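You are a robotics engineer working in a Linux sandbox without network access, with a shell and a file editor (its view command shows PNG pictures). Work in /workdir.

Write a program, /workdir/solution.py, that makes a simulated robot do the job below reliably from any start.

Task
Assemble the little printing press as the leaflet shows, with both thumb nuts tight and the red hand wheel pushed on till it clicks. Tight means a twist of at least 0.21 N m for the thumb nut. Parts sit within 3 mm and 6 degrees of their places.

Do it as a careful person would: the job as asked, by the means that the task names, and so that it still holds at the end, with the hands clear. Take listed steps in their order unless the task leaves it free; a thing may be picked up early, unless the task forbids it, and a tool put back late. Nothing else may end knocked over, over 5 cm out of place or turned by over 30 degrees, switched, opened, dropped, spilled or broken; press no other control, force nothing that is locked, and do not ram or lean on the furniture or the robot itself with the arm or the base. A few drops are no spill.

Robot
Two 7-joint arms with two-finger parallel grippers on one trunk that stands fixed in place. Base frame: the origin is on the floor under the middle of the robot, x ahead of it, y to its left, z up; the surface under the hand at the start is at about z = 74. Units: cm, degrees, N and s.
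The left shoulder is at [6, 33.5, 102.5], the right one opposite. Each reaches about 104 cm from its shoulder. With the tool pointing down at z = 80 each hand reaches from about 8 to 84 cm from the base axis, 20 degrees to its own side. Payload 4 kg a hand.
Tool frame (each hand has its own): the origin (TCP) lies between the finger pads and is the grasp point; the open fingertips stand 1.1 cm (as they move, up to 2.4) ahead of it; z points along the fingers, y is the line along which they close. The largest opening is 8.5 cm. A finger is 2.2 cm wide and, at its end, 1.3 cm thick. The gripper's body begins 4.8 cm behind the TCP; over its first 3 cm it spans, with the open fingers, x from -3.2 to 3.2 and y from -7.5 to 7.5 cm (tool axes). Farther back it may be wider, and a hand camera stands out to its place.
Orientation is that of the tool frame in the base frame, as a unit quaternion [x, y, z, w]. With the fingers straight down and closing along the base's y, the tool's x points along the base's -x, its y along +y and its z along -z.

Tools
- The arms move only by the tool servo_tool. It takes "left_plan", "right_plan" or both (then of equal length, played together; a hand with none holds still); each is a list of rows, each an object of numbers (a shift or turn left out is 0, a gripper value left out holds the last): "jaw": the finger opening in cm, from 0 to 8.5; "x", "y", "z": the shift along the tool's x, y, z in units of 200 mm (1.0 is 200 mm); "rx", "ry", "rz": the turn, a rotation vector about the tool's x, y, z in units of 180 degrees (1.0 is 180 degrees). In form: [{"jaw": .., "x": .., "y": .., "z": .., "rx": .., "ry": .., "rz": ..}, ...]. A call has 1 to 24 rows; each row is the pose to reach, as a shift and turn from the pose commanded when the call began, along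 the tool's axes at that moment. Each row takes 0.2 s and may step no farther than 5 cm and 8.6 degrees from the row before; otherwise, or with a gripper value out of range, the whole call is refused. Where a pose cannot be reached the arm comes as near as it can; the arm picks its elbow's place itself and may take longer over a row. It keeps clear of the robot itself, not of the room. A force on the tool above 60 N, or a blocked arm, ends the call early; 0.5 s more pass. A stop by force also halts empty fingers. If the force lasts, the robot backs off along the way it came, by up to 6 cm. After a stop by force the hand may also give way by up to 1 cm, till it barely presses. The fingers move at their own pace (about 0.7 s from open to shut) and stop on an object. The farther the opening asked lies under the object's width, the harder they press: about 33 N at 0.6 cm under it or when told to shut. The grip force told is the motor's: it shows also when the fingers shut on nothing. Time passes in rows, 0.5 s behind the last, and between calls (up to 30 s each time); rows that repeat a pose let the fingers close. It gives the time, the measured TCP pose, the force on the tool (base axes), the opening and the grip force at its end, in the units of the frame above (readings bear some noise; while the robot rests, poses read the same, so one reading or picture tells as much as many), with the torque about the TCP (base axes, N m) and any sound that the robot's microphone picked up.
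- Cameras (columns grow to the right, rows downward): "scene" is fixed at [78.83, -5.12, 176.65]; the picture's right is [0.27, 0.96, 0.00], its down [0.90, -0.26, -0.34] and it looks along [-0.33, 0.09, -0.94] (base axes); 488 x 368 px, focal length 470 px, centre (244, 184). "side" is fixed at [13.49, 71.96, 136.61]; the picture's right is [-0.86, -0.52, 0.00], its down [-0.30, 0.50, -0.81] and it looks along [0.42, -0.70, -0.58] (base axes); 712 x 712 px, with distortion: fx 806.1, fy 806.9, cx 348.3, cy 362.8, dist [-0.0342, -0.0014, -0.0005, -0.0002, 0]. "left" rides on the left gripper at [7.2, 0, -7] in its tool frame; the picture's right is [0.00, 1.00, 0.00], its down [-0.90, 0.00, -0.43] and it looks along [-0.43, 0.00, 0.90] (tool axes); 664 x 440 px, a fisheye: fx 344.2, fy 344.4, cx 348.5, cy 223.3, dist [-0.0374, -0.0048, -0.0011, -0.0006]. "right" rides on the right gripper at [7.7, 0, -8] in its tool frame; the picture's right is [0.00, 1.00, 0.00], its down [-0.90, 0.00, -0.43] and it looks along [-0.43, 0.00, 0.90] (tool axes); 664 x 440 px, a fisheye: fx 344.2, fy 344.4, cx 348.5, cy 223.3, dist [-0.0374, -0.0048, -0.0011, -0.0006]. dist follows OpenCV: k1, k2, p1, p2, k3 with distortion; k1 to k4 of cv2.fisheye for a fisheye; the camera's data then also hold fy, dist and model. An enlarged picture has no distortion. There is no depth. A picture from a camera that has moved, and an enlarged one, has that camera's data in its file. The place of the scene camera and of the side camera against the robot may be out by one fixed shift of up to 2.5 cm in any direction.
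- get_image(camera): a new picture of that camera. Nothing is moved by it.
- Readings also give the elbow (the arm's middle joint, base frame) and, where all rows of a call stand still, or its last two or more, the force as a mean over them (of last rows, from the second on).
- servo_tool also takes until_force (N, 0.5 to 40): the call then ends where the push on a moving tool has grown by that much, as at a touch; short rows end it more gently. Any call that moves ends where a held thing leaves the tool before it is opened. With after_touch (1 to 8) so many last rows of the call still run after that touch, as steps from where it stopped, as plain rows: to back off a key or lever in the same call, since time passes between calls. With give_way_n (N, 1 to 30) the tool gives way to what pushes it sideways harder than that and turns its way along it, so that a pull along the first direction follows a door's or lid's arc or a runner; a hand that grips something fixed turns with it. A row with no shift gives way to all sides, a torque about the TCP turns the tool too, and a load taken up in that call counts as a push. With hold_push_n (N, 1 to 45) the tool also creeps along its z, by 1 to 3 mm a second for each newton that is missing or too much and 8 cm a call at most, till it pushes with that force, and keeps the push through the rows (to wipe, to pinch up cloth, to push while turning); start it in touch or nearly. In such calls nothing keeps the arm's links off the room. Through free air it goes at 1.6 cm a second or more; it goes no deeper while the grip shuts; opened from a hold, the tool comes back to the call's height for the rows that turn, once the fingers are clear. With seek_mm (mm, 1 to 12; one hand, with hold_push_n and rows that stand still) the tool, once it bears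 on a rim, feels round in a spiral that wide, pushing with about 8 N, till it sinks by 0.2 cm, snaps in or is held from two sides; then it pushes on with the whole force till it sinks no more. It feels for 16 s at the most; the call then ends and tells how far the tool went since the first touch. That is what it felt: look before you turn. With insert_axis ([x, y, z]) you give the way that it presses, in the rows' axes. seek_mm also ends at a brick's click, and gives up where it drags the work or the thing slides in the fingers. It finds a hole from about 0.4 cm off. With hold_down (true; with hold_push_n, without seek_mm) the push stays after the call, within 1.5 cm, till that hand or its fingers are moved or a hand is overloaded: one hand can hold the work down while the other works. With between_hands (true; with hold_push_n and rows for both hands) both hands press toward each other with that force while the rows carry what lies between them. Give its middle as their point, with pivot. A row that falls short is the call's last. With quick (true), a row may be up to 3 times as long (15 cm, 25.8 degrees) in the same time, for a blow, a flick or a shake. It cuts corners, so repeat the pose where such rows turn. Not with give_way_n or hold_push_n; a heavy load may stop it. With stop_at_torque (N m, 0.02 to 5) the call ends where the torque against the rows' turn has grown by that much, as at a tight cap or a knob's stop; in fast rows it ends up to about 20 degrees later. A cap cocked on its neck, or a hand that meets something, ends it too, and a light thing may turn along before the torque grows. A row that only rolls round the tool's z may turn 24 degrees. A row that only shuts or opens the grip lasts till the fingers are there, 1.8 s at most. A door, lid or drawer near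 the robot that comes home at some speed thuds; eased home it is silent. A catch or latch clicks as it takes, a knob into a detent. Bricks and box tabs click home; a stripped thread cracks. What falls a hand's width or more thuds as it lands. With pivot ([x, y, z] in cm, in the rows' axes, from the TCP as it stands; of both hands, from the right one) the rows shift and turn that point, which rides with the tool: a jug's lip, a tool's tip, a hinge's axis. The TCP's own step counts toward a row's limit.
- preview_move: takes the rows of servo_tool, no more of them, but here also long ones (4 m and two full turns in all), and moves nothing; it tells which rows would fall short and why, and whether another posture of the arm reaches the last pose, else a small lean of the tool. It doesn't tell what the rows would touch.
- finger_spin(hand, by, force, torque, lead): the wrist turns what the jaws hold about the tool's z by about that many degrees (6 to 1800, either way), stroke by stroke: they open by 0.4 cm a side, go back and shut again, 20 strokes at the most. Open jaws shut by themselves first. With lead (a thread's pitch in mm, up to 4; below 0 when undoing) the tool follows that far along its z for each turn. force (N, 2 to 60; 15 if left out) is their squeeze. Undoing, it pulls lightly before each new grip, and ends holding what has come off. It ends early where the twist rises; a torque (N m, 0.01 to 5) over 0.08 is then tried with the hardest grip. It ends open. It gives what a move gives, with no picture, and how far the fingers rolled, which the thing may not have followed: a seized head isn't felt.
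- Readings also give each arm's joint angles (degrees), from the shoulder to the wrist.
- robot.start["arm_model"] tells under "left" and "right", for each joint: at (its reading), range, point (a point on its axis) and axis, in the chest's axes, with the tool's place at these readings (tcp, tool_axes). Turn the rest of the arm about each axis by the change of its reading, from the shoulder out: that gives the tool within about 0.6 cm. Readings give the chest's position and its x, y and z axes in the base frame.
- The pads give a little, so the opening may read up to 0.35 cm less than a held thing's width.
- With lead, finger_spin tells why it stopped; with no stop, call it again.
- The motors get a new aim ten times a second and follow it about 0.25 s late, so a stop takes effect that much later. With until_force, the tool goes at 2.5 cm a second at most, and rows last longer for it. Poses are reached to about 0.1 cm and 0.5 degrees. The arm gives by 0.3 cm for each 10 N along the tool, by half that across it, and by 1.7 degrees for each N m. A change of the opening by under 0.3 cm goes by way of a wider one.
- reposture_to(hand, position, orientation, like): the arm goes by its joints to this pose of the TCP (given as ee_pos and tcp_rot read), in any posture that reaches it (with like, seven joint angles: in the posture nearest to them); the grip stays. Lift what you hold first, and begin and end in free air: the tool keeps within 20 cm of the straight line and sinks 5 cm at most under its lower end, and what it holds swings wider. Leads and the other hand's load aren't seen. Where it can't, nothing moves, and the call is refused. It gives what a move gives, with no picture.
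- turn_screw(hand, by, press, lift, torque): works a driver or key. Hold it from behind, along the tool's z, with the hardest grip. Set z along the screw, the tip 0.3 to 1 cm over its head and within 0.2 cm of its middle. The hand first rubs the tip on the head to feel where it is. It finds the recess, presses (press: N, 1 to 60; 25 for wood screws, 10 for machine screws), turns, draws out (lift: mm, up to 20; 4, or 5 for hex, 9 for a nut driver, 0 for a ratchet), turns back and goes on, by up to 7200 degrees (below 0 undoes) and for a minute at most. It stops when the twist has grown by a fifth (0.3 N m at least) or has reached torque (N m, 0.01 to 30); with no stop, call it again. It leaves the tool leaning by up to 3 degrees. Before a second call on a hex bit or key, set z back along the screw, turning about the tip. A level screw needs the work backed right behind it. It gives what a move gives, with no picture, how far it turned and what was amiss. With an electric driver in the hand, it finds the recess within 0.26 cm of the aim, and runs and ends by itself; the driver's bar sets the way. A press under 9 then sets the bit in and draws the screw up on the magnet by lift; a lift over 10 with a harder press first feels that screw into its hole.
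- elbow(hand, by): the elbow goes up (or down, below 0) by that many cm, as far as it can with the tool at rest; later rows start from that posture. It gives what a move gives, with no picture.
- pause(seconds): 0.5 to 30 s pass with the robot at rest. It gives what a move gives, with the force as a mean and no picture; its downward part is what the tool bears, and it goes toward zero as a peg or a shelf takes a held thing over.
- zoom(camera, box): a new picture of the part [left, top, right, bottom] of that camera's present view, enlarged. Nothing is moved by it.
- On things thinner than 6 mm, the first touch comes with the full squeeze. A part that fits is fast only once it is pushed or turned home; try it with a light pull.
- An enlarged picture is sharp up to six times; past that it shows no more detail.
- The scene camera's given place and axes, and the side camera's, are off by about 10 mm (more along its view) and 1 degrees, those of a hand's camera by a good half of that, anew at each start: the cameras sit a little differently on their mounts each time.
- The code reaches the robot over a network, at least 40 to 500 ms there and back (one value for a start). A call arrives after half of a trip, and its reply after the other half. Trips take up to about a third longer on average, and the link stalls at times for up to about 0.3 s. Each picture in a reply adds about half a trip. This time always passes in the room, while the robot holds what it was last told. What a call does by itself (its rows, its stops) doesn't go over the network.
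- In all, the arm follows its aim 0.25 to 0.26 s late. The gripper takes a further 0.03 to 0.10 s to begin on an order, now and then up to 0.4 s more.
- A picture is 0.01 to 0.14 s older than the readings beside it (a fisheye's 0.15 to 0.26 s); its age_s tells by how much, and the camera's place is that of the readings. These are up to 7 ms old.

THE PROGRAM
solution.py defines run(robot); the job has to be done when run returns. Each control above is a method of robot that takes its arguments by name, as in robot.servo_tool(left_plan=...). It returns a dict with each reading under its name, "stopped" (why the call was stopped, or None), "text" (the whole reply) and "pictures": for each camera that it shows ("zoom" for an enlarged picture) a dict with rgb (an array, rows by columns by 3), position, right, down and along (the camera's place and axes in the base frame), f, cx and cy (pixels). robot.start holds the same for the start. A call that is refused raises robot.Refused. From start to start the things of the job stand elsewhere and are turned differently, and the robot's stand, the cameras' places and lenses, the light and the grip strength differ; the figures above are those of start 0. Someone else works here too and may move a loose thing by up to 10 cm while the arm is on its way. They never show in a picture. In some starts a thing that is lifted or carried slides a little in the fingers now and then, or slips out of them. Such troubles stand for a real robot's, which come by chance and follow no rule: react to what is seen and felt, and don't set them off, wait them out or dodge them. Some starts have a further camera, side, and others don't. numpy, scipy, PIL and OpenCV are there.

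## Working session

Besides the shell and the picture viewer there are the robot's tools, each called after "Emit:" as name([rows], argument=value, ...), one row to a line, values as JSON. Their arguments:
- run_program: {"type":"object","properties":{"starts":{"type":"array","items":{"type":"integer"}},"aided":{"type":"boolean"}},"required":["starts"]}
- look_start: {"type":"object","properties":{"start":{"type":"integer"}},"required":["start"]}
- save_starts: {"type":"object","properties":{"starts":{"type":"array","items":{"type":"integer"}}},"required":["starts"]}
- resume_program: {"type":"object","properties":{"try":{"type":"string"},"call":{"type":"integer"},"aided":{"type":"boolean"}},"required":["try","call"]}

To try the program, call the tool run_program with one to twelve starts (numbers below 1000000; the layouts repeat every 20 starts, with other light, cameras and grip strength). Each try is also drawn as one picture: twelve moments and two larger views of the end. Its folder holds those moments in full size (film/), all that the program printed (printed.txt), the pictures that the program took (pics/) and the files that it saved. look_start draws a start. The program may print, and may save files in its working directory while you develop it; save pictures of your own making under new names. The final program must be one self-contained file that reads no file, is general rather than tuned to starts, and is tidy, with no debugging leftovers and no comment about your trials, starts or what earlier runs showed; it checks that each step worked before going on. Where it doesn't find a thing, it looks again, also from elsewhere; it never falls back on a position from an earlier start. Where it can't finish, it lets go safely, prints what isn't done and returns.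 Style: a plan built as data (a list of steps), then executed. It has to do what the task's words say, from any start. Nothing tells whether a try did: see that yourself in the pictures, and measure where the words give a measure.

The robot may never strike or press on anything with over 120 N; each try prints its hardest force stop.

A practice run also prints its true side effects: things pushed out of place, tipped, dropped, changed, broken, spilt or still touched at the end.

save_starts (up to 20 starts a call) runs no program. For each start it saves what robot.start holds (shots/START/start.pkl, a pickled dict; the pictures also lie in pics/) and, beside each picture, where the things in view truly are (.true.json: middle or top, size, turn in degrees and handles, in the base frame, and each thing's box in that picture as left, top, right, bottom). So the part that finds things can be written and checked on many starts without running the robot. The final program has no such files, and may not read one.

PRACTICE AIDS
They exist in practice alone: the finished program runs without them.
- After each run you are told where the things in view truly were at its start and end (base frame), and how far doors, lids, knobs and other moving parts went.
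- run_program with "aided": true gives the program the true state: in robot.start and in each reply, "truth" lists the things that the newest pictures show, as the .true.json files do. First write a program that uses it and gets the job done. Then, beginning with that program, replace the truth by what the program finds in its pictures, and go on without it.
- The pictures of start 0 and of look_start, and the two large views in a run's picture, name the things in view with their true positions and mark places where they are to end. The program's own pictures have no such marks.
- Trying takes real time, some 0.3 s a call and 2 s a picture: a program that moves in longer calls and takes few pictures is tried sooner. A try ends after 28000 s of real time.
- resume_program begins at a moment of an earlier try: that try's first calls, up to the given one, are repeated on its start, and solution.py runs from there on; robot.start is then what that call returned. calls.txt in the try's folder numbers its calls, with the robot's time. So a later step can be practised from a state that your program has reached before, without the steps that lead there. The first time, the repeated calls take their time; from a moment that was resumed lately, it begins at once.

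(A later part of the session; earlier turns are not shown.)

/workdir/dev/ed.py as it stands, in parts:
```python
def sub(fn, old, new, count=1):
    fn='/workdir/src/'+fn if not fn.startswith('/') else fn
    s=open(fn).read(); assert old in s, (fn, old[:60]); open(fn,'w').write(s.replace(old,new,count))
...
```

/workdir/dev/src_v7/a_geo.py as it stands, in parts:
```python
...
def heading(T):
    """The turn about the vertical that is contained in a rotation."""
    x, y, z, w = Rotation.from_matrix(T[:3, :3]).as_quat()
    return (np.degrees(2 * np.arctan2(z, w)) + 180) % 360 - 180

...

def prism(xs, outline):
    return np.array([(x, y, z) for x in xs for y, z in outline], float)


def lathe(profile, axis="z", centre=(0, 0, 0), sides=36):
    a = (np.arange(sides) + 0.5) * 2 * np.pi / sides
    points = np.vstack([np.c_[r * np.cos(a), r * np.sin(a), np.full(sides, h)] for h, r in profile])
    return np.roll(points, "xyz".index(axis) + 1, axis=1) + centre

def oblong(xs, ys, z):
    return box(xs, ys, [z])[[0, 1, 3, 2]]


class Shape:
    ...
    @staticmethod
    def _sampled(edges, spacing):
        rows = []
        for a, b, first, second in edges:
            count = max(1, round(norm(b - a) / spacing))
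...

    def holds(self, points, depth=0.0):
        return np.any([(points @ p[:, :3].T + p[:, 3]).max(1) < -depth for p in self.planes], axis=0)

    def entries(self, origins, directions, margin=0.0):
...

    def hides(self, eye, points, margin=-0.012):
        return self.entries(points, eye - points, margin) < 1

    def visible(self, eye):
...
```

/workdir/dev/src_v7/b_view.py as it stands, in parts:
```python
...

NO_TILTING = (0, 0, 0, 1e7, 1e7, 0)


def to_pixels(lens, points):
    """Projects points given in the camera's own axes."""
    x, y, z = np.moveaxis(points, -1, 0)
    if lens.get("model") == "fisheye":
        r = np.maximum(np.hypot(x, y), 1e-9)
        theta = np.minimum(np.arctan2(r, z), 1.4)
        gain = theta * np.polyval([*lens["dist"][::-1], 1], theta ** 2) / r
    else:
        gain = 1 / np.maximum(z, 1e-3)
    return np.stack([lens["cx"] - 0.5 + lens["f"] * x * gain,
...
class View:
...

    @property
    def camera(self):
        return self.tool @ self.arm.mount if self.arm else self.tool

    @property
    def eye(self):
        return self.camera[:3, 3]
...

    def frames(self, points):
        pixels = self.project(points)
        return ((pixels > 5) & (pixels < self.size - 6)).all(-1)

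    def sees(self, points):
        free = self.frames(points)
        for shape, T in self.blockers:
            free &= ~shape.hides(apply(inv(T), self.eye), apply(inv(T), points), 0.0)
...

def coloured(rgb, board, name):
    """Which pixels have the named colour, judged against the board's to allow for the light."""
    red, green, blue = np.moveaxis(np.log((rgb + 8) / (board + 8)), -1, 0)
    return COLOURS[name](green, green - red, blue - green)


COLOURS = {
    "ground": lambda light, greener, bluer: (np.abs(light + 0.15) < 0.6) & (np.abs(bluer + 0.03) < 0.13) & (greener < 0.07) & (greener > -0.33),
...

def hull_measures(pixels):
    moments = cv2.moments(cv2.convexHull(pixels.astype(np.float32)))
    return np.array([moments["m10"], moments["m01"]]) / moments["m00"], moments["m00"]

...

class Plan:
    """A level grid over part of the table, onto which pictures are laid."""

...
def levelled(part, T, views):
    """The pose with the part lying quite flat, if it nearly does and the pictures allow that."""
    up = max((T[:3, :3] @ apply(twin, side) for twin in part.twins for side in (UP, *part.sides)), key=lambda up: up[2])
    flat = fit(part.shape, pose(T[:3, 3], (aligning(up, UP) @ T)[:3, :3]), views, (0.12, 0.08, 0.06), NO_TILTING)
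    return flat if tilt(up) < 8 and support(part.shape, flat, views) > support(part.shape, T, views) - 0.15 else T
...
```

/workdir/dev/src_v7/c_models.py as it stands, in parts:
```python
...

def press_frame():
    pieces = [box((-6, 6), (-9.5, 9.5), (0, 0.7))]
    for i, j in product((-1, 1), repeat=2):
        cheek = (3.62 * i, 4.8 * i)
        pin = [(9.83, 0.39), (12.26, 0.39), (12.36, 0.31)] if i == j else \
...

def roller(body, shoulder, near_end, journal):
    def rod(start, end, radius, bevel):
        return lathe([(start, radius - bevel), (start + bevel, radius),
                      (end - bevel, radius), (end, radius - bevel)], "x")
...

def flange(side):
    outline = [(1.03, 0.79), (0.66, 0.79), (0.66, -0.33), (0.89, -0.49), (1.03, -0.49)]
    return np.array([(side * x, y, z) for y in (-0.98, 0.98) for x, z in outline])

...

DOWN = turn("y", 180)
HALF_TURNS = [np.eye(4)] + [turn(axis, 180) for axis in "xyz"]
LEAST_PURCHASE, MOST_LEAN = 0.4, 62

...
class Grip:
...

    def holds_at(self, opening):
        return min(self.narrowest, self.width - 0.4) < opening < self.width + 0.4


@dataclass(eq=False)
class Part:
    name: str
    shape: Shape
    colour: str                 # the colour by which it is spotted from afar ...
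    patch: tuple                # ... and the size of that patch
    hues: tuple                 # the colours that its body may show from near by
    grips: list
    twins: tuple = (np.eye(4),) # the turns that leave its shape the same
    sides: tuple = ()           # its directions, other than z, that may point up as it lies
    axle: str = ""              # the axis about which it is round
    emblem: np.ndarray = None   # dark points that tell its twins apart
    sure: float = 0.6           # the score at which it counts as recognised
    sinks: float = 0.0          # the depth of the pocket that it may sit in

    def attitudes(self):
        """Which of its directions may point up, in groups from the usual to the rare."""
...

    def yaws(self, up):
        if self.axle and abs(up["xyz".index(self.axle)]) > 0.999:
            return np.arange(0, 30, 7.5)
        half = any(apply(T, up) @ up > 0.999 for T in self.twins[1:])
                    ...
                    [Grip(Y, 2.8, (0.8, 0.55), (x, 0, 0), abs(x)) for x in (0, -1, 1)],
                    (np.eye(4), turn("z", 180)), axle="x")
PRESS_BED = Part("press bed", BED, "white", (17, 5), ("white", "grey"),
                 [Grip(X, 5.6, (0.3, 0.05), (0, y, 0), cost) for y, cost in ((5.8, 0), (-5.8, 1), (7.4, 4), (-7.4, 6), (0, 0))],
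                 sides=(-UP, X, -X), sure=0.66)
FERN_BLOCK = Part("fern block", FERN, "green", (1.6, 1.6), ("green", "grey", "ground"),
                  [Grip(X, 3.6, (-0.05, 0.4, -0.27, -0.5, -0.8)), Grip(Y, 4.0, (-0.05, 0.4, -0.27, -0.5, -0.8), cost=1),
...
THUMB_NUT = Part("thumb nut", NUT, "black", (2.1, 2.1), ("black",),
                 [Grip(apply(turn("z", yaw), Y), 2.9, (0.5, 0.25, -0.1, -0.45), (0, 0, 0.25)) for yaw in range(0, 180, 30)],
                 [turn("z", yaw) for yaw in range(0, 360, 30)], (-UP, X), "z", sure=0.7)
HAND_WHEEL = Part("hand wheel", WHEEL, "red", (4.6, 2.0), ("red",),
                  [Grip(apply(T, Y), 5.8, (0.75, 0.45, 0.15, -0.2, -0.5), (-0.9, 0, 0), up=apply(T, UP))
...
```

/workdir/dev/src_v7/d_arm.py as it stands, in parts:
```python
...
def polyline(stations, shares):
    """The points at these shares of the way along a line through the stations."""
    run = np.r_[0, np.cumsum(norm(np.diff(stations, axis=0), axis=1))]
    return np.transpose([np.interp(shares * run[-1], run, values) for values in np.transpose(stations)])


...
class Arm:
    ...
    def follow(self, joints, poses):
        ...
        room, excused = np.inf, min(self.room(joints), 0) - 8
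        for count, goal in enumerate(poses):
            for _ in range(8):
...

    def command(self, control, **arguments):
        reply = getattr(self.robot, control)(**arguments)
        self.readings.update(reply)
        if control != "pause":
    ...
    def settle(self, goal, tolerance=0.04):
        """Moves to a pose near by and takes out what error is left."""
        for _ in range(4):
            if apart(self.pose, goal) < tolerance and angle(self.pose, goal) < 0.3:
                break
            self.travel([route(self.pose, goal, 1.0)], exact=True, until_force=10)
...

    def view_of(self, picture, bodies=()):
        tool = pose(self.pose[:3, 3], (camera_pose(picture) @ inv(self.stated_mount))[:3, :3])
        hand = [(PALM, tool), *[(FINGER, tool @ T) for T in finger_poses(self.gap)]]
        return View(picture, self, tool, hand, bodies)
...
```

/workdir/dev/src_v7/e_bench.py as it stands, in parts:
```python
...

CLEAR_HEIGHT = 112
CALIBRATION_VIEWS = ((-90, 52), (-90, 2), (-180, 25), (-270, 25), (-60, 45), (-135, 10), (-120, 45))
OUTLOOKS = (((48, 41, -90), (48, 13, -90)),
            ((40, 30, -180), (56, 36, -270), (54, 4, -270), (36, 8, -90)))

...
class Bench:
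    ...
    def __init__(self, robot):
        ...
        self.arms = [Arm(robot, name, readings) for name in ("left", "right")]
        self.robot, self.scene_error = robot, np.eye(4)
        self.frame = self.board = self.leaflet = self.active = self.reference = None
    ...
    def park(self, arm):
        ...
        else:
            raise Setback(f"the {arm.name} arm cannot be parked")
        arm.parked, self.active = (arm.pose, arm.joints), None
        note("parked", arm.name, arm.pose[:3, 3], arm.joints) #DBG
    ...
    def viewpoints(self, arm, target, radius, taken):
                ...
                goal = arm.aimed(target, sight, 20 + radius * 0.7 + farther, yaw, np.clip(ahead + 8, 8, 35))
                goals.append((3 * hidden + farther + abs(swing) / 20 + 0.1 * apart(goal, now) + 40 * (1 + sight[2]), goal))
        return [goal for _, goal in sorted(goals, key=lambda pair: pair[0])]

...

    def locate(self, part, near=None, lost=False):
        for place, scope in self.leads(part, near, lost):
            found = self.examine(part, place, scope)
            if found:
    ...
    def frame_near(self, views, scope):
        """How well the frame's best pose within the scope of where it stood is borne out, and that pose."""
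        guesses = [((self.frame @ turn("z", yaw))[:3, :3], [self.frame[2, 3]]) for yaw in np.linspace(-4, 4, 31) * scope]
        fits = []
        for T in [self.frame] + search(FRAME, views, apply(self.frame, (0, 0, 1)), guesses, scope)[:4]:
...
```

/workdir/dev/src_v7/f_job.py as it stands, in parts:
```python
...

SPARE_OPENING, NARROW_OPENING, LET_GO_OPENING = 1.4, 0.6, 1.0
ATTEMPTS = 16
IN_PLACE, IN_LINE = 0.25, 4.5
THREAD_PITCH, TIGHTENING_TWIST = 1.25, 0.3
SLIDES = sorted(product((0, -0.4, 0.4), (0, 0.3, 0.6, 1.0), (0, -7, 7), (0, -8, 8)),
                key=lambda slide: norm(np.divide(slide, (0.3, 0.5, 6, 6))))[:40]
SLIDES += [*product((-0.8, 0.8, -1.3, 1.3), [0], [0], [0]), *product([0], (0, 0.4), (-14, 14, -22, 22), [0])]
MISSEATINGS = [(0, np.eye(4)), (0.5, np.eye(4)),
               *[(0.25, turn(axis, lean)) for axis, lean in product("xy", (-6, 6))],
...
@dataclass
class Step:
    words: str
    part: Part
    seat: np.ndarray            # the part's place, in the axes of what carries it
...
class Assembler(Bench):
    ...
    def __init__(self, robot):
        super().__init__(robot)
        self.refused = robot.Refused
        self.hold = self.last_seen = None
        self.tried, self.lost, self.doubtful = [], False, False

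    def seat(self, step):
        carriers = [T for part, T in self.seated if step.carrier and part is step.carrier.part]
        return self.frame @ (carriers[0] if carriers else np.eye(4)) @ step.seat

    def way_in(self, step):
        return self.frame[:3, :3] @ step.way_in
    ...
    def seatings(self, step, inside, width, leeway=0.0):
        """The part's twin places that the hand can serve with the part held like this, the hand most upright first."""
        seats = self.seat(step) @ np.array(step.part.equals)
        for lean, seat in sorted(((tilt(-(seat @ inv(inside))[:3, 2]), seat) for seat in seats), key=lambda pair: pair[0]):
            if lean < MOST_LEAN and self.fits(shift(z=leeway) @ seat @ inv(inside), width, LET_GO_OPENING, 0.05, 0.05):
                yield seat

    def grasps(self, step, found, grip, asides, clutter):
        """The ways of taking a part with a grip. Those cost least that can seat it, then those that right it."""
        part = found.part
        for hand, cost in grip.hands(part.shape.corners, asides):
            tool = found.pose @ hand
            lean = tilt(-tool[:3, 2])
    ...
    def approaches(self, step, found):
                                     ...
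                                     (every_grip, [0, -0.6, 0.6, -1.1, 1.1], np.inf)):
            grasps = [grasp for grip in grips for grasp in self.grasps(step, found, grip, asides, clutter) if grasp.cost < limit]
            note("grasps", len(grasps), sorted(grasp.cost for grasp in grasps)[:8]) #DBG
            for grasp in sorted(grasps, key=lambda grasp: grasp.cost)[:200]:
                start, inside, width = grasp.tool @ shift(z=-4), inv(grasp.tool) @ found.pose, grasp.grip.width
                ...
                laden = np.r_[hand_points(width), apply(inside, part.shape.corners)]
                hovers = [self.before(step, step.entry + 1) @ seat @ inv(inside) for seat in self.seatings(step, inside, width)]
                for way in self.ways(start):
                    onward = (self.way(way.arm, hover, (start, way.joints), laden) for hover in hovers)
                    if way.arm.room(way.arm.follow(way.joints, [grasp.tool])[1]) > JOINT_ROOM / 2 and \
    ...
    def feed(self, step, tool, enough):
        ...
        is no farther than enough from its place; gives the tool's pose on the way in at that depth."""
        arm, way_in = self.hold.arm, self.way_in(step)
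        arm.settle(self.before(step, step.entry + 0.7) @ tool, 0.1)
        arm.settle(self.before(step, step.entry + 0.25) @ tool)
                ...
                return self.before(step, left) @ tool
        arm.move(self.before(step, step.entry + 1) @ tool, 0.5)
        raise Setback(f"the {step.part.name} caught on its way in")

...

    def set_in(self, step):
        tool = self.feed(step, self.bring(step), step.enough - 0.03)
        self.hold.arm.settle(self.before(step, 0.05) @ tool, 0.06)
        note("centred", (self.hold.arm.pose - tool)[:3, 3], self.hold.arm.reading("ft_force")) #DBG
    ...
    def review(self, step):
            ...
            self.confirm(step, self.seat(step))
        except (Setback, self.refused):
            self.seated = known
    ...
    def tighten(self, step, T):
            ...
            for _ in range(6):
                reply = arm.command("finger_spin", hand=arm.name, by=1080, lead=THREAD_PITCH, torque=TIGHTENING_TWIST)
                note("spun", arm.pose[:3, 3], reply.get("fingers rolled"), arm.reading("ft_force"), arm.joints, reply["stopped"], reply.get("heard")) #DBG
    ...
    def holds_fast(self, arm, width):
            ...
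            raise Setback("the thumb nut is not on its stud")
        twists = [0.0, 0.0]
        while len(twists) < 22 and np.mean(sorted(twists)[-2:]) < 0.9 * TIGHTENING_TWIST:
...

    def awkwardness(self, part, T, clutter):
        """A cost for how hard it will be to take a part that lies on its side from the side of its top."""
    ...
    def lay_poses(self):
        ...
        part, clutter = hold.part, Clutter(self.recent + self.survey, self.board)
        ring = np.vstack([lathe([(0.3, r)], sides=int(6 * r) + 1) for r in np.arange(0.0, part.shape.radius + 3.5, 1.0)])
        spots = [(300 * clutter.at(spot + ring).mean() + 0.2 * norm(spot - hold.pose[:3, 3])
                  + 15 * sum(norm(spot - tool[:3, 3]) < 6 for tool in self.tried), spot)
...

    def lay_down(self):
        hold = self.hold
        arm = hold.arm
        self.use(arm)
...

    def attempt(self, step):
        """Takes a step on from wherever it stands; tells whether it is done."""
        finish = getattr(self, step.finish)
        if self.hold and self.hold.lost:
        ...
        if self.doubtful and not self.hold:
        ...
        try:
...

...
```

```bash
cd /workdir; cat > /tmp/tidy.py <<'EOF'
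exec(open('/workdir/dev/ed.py').read())
A,B,C,D,E,F='a_geo.py','b_view.py','c_models.py','d_arm.py','e_bench.py','f_job.py'
# ---- geometry
sub(A,'''    x, y, z, w = Rotation.from_matrix(T[:3, :3]).as_quat()
''','''    z, w = Rotation.from_matrix(T[:3, :3]).as_quat()[2:]
''')
sub(A,'''def prism(xs, outline):
''','''def prism(xs, outline):
    """The corners of a (y, z) outline that is drawn out along x."""
''')
sub(A,'''def lathe(profile, axis="z", centre=(0, 0, 0), sides=36):
''','''def lathe(profile, axis="z", centre=(0, 0, 0), sides=36):
    """The corners of a body turned from a profile of (height, radius) pairs."""
''')
sub(A,'''def oblong(xs, ys, z):
''','''def oblong(xs, ys, z):
    """The corners of a level rectangle, in their order round it."""
''')
sub(A,'''    def _sampled(edges, spacing):
''','''    def _sampled(edges, spacing):
        """Points along the edges, each with its edge's direction and the normals of the two faces."""
''')
sub(A,'''    def holds(self, points, depth=0.0):
''','''    def holds(self, points, depth=0.0):
        """Which points lie at least this deep inside the body."""
''')
sub(A,'''    def hides(self, eye, points, margin=-0.012):
''','''    def hides(self, eye, points, margin=-0.012):
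        """Which points the body hides from an eye."""
''')
# ---- vision
between(B,'def coloured(rgb, board, name):','def hull_measures','''def coloured(rgb, board, name):
    """Which pixels have the named colour, judged against the board's to allow for the light."""
    red, green, blue = np.moveaxis(np.log((rgb + 8) / (board + 8)), -1, 0)
    return COLOURS[name](green, green - red, blue - green)


''')
sub(B,'''NO_TILTING = (0, 0, 0, 1e7, 1e7, 0)
''','''NO_TILTING = (0, 0, 0, 1e7, 1e7, 0)
COLOURS = {
    "ground": lambda light, greener, bluer:
        (abs(light + 0.15) < 0.6) & (abs(bluer + 0.03) < 0.13) & (abs(greener + 0.13) < 0.2),
    "green": lambda light, greener, bluer: greener - 0.4 * abs(bluer) > 0.08,
    "yellow": lambda light, greener, bluer: (bluer < -0.24) & (greener > -0.55),
    "red": lambda light, greener, bluer: (greener < -0.4) & (bluer > -0.15),
    "black": lambda light, greener, bluer: (light < -0.5) & (bluer > 0.06) & (abs(greener - 0.05) < 0.12),
    "white": lambda light, greener, bluer: (light > -0.05) & (bluer > 0.085),
    "grey": lambda light, greener, bluer: (light > -0.9) & (bluer > 0.085) & (abs(greener - 0.07) < 0.1),
}
''')
sub(B,'''    def frames(self, points):
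''','''    def frames(self, points):
        """Which points lie within the picture."""
''')
sub(B,'''    def sees(self, points):
''','''    def sees(self, points):
        """Which points lie within the picture and are not hidden."""
''')
sub(B,'''def hull_measures(pixels):
''','''def hull_measures(pixels):
    """The middle and the area of the convex hull of some pixels."""
''')
sub(B,'''class Plan:
    """A level grid''','''class Grid:
    """A level grid''')
import re
for fn in (B,E):
    p='/workdir/src/'+fn; s=open(p).read()
    s=re.sub(r'\bPlan\(','Grid(',s); s=re.sub(r'\bplan\b','grid',s); open(p,'w').write(s)
sub(B,'''        own, ground = (grid.laid(view, coloured(view.rgb, board, name)) * usable for name in (part.colour, "ground"))
''','''        own, ground = (grid.laid(view, coloured(view.rgb, board, name)) * usable
                       for name in (part.colour, "ground"))
''')
sub(B,'''    up = max((T[:3, :3] @ apply(twin, side) for twin in part.twins for side in (UP, *part.sides)), key=lambda up: up[2])
''','''    ups = [T[:3, :3] @ apply(twin, side) for twin in part.twins for side in (UP, *part.sides)]
    up = min(ups, key=tilt)
''')
# ---- models
sub(C,'''def press_frame():
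''','''def press_frame():
    """The green casting: base, slotted cheeks, bed rests, studs and pins. Its x runs along the rollers,
    away from the robot, and its y along the bed."""
''')
sub(C,'''def roller(body, shoulder, near_end, journal):
''','''def roller(body, shoulder, near_end, journal):
    """A roller, from the half lengths of its body and shoulders, its near end and its journals' radius."""
''')
sub(C,'''def flange(side):
''','''def flange(side):
    """One of the two flanges between which a bearing straddles its cheek."""
''')
sub(C,'''    def yaws(self, up):
''','''    def yaws(self, up):
        """The headings worth trying when this direction of the part points up."""
''')
sub(C,'''                 [Grip(X, 5.6, (0.3, 0.05), (0, y, 0), cost) for y, cost in ((5.8, 0), (-5.8, 1), (7.4, 4), (-7.4, 6), (0, 0))],
''','''                 [Grip(X, 5.6, (0.3, 0.05), (0, y, 0), cost)
                  for y, cost in ((5.8, 0), (-5.8, 1), (7.4, 4), (-7.4, 6), (0, 0))],
''')
sub(C,'''                 [Grip(apply(turn("z", yaw), Y), 2.9, (0.5, 0.25, -0.1, -0.45), (0, 0, 0.25)) for yaw in range(0, 180, 30)],
''','''                 [Grip(apply(turn("z", yaw), Y), 2.9, (0.5, 0.25, -0.1, -0.45), (0, 0, 0.25))
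                  for yaw in range(0, 180, 30)],
''')
between(C,'''    name: str
    shape: Shape''','    def attitudes','''    name: str
    shape: Shape
    colour: str                 # the colour by which it is spotted from afar ...
    patch: tuple                # ... and the size of that patch
    hues: tuple                 # the colours that its body may show from near by
    grips: list
    twins: tuple = (STILL,)     # the turns that leave its shape the same
    sides: tuple = ()           # its directions, other than z, that may point up as it lies
    axle: str = ""              # the axis about which it is round
    emblem: np.ndarray = None   # dark points that tell its twins apart
    sure: float = 0.6           # the score at which it counts as recognised
    sinks: float = 0.0          # the depth of the pocket that it may sit in

''')
sub(C,'''class Part:
''','''class Part:
    """A kind of loose part: how it looks, how it may lie and how it can be held."""
''')
sub(C,'''DOWN = turn("y", 180)
HALF_TURNS = [np.eye(4)] + [turn(axis, 180) for axis in "xyz"]
''','''STILL, DOWN = np.eye(4), turn("y", 180)
HALF_TURNS = [STILL] + [turn(axis, 180) for axis in "xyz"]
''')
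sub(C,'(np.eye(4), turn("z", 180))','(STILL, turn("z", 180))',2)
sub(C,'''    def holds_at(self, opening):
''','''    def holds_at(self, opening):
        """Whether fingers that stopped at this opening have the part between them."""
''')
sub(C,'''    @property
    def equals(self):
        """The turns of the part that make no difference to the press."""
        return self.twins if self.emblem is None else self.twins[:1]

''','')
sub(C,'''    def attitudes(self):''','''    @property
    def equals(self):
        """The turns of the part that make no difference to the press."""
        return self.twins if self.emblem is None else self.twins[:1]

    def attitudes(self):''')
# ---- arms
sub(D,'''    run = np.r_[0, np.cumsum(norm(np.diff(stations, axis=0), axis=1))]
    return np.transpose([np.interp(shares * run[-1], run, values) for values in np.transpose(stations)])
''','''    along = np.r_[0, np.cumsum(norm(np.diff(stations, axis=0), axis=1))]
    return np.transpose([np.interp(shares * along[-1], along, values) for values in np.transpose(stations)])
''')
sub(D,'for count, goal in enumerate(poses):','for goal in poses:')
sub(D,'''    def command(self, control, **arguments):
''','''    def command(self, control, **arguments):
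        """Calls one of the robot's controls and keeps what it read and heard."""
''')
sub(D,'''    def view_of(self, picture, bodies=()):
''','''    def view_of(self, picture, bodies=()):
        """A picture of this arm's camera as a view in which the hand and the bodies hide things."""
''')
# ---- bench
sub(E,'''CLEAR_HEIGHT = 112
CALIBRATION_VIEWS''','''CLEAR_HEIGHT = 112
PARKING_JOINTS = [-25, 0, 0, 90, 0, 85, 25]
# For the left arm, mirrored for the right one: (yaw, pitch) of the camera, and sets of (x, y, yaw).
CALIBRATION_VIEWS''')
between(E,'''        for _ in range(4):
            try:
                arm.command("reposture_to"''','''        else:
            raise Setback(f"the {arm.name} arm cannot be parked")''','''        place = np.array([34, 48 * arm.side, CLEAR_HEIGHT])
        for _ in range(4):
            try:
                arm.command("reposture_to", hand=arm.name, position=place.tolist(), orientation=[1, 0, 0, 0],
                            like=PARKING_JOINTS)
                break
            except self.robot.Refused:
                upright = aligning(arm.pose[:3, 2], -UP)[:3, :3] @ arm.pose[:3, :3]
                arm.move(pose(0.7 * arm.pose[:3, 3] + 0.3 * (place + 8 * UP), upright), 4.0)
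''')
sub(E,'''            self.board = self.frame = frame_among(self.survey, Grid((48, 0, BOARD_LEVEL + 0.7), (32, 50), 0.4))
            if self.frame is not None:
                self.leaflet = leaflet_in(self.survey, Grid(apply(self.frame, (22, 0, -0.3)), (12, 40), 0.25), self.frame)
            if self.leaflet is not None:
                break
''','''            self.board = self.frame = frame_among(self.survey, Grid((48, 0, BOARD_LEVEL + 0.7), (32, 50), 0.4))
            if self.frame is not None:
                behind = Grid(apply(self.frame, (22, 0, -0.3)), (12, 40), 0.25)
                self.leaflet = leaflet_in(self.survey, behind, self.frame)
                if self.leaflet is not None:
                    break
''')
sub(E,'''                goals.append((3 * hidden + farther + abs(swing) / 20 + 0.1 * apart(goal, now) + 40 * (1 + sight[2]), goal))
''','''                cost = 3 * hidden + farther + abs(swing) / 20 + 0.1 * apart(goal, now) + 40 * (1 + sight[2])
                goals.append((cost, goal))
''')
sub(E,'''        guesses = [((self.frame @ turn("z", yaw))[:3, :3], [self.frame[2, 3]]) for yaw in np.linspace(-4, 4, 31) * scope]
''','''        yaws = np.linspace(-4, 4, 31) * scope
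        guesses = [((self.frame @ turn("z", yaw))[:3, :3], [self.frame[2, 3]]) for yaw in yaws]
''')
sub(E,'''    def locate(self, part, near=None, lost=False):
''','''    def locate(self, part, near=None, lost=False):
        """Examines one lead after another until the part is found."""
''')
sub(E,'self.robot, self.scene_error = robot, np.eye(4)','self.robot, self.scene_error = robot, STILL')
# ---- job
sub(F,'''SPARE_OPENING, NARROW_OPENING, LET_GO_OPENING = 1.4, 0.6, 1.0
ATTEMPTS = 16
IN_PLACE, IN_LINE = 0.25, 4.5
THREAD_PITCH, TIGHTENING_TWIST = 1.25, 0.3
SLIDES =''','''SPARE_OPENING, NARROW_OPENING, LET_GO_OPENING = 1.4, 0.6, 1.0
IN_PLACE, IN_LINE = 0.25, 4.5
THREAD_PITCH_MM, TIGHTENING_TWIST, TIGHT_ENOUGH = 1.25, 0.3, 0.27
# Guesses at how a part has slid in the fingers, (aside, out, pitch, roll), and at how it has missed its seat.
SLIDES =''')
sub(F,'lead=THREAD_PITCH,','lead=THREAD_PITCH_MM,')
sub(F,'MISSEATINGS = [(0, np.eye(4)), (0.5, np.eye(4)),','MISSEATINGS = [(0, STILL), (0.5, STILL),')
sub(F,'''class Step:
''','''class Step:
    """One line of the leaflet, or a last look at one."""
''')
sub(F,'''        self.refused = robot.Refused
''','''        self.setbacks = Setback, robot.Refused, np.linalg.LinAlgError
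''')
sub(F,'except (Setback, self.refused):','except self.setbacks:')
sub(F,'''    def seat(self, step):
        carriers = [T for part, T in self.seated if step.carrier and part is step.carrier.part]
        return self.frame @ (carriers[0] if carriers else np.eye(4)) @ step.seat
''','''    def seat(self, step):
        """The place of a step's part in the base frame."""
        carriers = [T for part, T in self.seated if step.carrier and part is step.carrier.part]
        return self.frame @ (carriers[0] if carriers else STILL) @ step.seat
''')
between(F,'''        """The part's twin places that the hand''','    def grasps','''        """The part's twin places that the hand can serve with the part held like this, the hand most
        upright first."""
        def lean(seat):
            return tilt(-(seat @ inv(inside))[:3, 2])

        for seat in sorted(self.seat(step) @ np.array(step.part.equals), key=lean):
            tool = shift(z=leeway) @ seat @ inv(inside)
            if lean(seat) < MOST_LEAN and self.fits(tool, width, LET_GO_OPENING, 0.05, 0.05):
                yield seat

''')
sub(F,'''            grasps = [grasp for grip in grips for grasp in self.grasps(step, found, grip, asides, clutter) if grasp.cost < limit]
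''','''            grasps = [grasp for grip in grips for grasp in self.grasps(step, found, grip, asides, clutter)
                      if grasp.cost < limit]
''')
sub(F,'''                hovers = [self.before(step, step.entry + 1) @ seat @ inv(inside) for seat in self.seatings(step, inside, width)]
''','''                hovers = [self.before(step, step.entry + 1) @ seat @ inv(inside)
                          for seat in self.seatings(step, inside, width)]
''')
between(F,'''        arm, way_in = self.hold.arm, self.way_in(step)
        arm.settle(self.before(step, step.entry + 0.7)''','''        arm.move(self.before(step, step.entry + 1) @ tool, 0.5)
        raise Setback(f"the {step.part.name} caught''','''        def left():
            return (tool - arm.pose)[:3, 3] @ way_in

        def advance(distance, pace, force):
            return not arm.move(self.before(step, distance) @ tool, pace, until_force=force)["stopped"]

        arm, way_in = self.hold.arm, self.way_in(step)
        arm.settle(self.before(step, step.entry + 0.7) @ tool, 0.1)
        arm.settle(self.before(step, step.entry + 0.25) @ tool)
        note("entry", (arm.pose - self.before(step, step.entry + 0.25) @ tool)[:3, 3], angle(arm.pose, tool), arm.joints) #DBG
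        for force, feel_round in ((4, False), (8, False), (10, True), (8, False), (10, True)):
            if feel_round:
                arm.servo([{}] * 3, hold_push_n=force, seek_mm=3, insert_axis=(way_in @ arm.pose[:3, :3]).tolist())
                tool = pose(arm.pose[:3, 3] + left() * way_in, tool[:3, :3])
                note(arm.readings["text"]) #DBG
            elif left() < 1.2 or advance(0.7, 0.16, force):
                advance(-0.4, 0.08, force)
            note("fed", force, left(), (arm.pose - tool)[:3, 3], arm.reading("ft_force"), arm.readings.get("heard")) #DBG
            if left() < enough:
                return self.before(step, left()) @ tool
''')
sub(F,'''    def set_in(self, step):
''','''    def set_in(self, step):
        """Lowers the held part into its place and lets it go there."""
''')
sub(F,'''                reply = arm.command("finger_spin", hand=arm.name, by=1080, lead=THREAD_PITCH_MM, torque=TIGHTENING_TWIST)
''','''                reply = arm.command("finger_spin", hand=arm.name, by=1080, lead=THREAD_PITCH_MM,
                                    torque=TIGHTENING_TWIST)
''')
between(F,'        twists = [0.0, 0.0]','    def awkwardness','''        twists, borne = [0.0], 0.0
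        while len(twists) <= 20 and borne < TIGHT_ENOUGH:
            arm.roll(2)
            twists.append(arm.reading("torque")[2])
            borne = np.mean(sorted(twists)[-2:]) if len(twists) > 2 else 0.0
        note("twists", twists, arm.gap, arm.sounds) #DBG
        arm.set_jaw(width + SPARE_OPENING)
        print(f"The thumb nut bears a twist of {borne:.2f} N m.")
        return borne >= TIGHT_ENOUGH

''')
sub(F,'''        ring = np.vstack([lathe([(0.3, r)], sides=int(6 * r) + 1) for r in np.arange(0.0, part.shape.radius + 3.5, 1.0)])
''','''        ring = np.vstack([lathe([(0.3, r)], sides=int(6 * r) + 1) for r in np.arange(part.shape.radius + 3.5)])
''')
sub(F,'''    def lay_down(self):
''','''    def lay_down(self):
        """Lays the held part gently on the board."""
''')
between(F,'    def attempt(self, step):','BED_STEP = Step','''    def attempt(self, step):
        """Takes a step on from wherever it stands."""
        finish = getattr(self, step.finish)
        if self.reference is None:
            self.reference = self.overview()
        if self.hold and self.hold.lost:
            self.last_seen, self.hold, self.lost = self.hold.pose[:3, 3], None, True
        if self.doubtful and not self.hold:
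            self.find_frame(self.active)
            if step.carrier:
                self.review(step.carrier)
            self.doubtful = False
        if not step.action:
            return self.review(step)
        if not self.hold:
            found = self.locate(step.part, self.last_seen, self.lost)
            self.last_seen, self.lost = found.pose[:3, 3], False
            if self.remaining(step, found.pose) < step.enough:
                return finish(step, found.pose)
            self.pick(step, found)
        if not self.hold.chances:
            self.lay_down()
            raise Setback(f"the {step.part.name} was laid down to be taken anew")
        self.hold.chances -= 1
        try:
            left_at = getattr(self, step.action)(step)
        except Setback:
            self.doubtful = True
            raise
        return finish(step, left_at)

    def persist(self, words, action, tries=3):
        """Does something, trying again after each setback once things have come to rest."""
        for _ in range(tries):
            try:
                return action()
            except self.setbacks as setback:
                print(f"Trying again to {words}: {setback}.")
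                note("SETBACK", setback, [arm.pose[:3, 3] for arm in self.arms if arm is self.active]) #DBG
                self.arms[0].command("pause", seconds=1)
        raise DeadEnd(f"{tries} tries to {words} have failed")

    def carry_out(self, step):
        """Does one step of the plan, to the point where it has been checked."""
        self.last_seen, self.tried, self.reference = None, [], None
        self.persist(step.words, lambda: self.attempt(step), tries=16)

    def stand_clear(self):
        """Puts down what is still held and takes the hands away."""
        if self.hold and not self.hold.lost:
            self.lay_down()
        self.use(None)


# ---------------------------------------------------------------------------------------- the plan

''')
between(F,'def run(robot):','','''def run(robot):
    """Works through the plan; whatever goes wrong, ends with the hands empty and says what is not done."""
    assembler, left = Assembler(robot), list(PLAN)
    try:
        assembler.persist("find the press", assembler.prepare)
        while left:
            note("STEP", left[0].words) #DBG
            assembler.carry_out(left[0])
            left.pop(0)
    except Exception as trouble:
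        print(f"Giving up: {trouble}.")
        note(_tb.format_exc()) #DBG
    try:
        assembler.persist("take the hands away", assembler.stand_clear)
    except DeadEnd as trouble:
        print(f"Giving up: {trouble}.")
    print("Not done: " + "; ".join(step.words for step in left) + "." if left else "The press is assembled.")
''')
EOF
python3 /tmp/tidy.py && CLEAN=1 dev/build.sh && python3 dev/lint.py; grep -n '\bPlan\b' dev/*.py | head; diff <(cat dev/src_v7/b_view.py dev/src_v7/e_bench.py | sed 's/\bplan\b/grid/g; s/\bPlan\b/Grid/g') <(cat src/b_view.py src/e_bench.py) | grep -c '^[<>]'
```

```text
no docstring: pose(4) camera_pose(3) sample(4) rod(3) shown(7) cost(5)
1952 lines
dev/t_grasp.py:7:    T=frame_among(d['survey'],Plan((48,0,75.3),(32,50),.4)); print((T[:3,3]-d['frame'][:3,3]).round(1),heading(T))
55
```

```bash
cd /workdir; cat > /tmp/tidy2.py <<'EOF'
exec(open('/workdir/dev/ed.py').read())
F='f_job.py'
sub(F,'''        twists, borne = [0.0], 0.0
        while len(twists) <= 20 and borne < TIGHT_ENOUGH:
''','''        twists, borne = [0.0, 0.0], 0.0
        while len(twists) < 22 and borne < TIGHT_ENOUGH:
''')
sub(F,'borne = np.mean(sorted(twists)[-2:]) if len(twists) > 2 else 0.0','borne = np.mean(sorted(twists)[-2:])')
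EOF
python3 /tmp/tidy2.py; sed -i 's/\bPlan(/Grid(/' dev/t_grasp.py; cat dev/core.py | head -12; timeout 400 python3 dev/t_right.py 3 6; CLEAN=1 dev/build.sh; python3 dev/lint.py; python3 -c "import solution; print(len(solution.PLAN))"; rm -rf __pycache__
```

```text
import os,glob,pickle,json,sys
os.environ.setdefault('OPENBLAS_NUM_THREADS','1')
def note(*a): pass
for f in sorted(glob.glob('/workdir/src/[a-z]_*.py')): exec(compile(open(f).read(),f,'exec'))
def draw(view,shape,T,img=None,tol=0.04):
    img=np.ascontiguousarray(view.picture['rgb'][:,:,::-1]).copy() if img is None else img
    P,a,o,c=view.edges(shape,T,0.08)
    for (u,v),oo,g in zip(view.project(P),o,c):
        good=abs(oo)<tol and g>0.25
        cv2.circle(img,(int(u*16),int(v*16)),16,(255,255,0) if good else (255,0,255),-1,cv2.LINE_AA,4)
    return img
def sheet(ims,fn='/tmp/m.png',cols=4,size=None,labels=None):
0 ok thumb nut [0. 0. 1.] [-0.8 -1.4 11.7] frame [39. 10.] | lF lean0 c0 3s
1 ok top plate [0. 1. 0.] [ 11.1 -31.9   2.9] frame [37. -0.] | rr lean30 c72; laid [  8. -28.] t0; rF lean0 c0 4s
2 ok bearing [1. 0. 0.] [  6.1 -13.7   1. ] frame [41. -8.] | rn lean0 c64; laid [ 10. -18.] t0; rF lean0 c1 8s
3 ok hand wheel [-0.7  0.   0.7] [  8.4 -14.1   1.9] frame [46. -5.] | rF lean45 c4 2s
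4 ok bearing [0. 0. 1.] [-9.7 16.8  0.8] frame [39.  4.] | lF lean0 c1 1s
5 ok top plate [0. 1. 0.] [ 7.8 -9.   2.9] frame [44. 13.] | lr lean30 c72; laid [ 12. -20.] t0; lF lean0 c0 3s
no docstring: pose(4) camera_pose(3) sample(4) rod(3) shown(7) cost(5)
1952 lines
12
```

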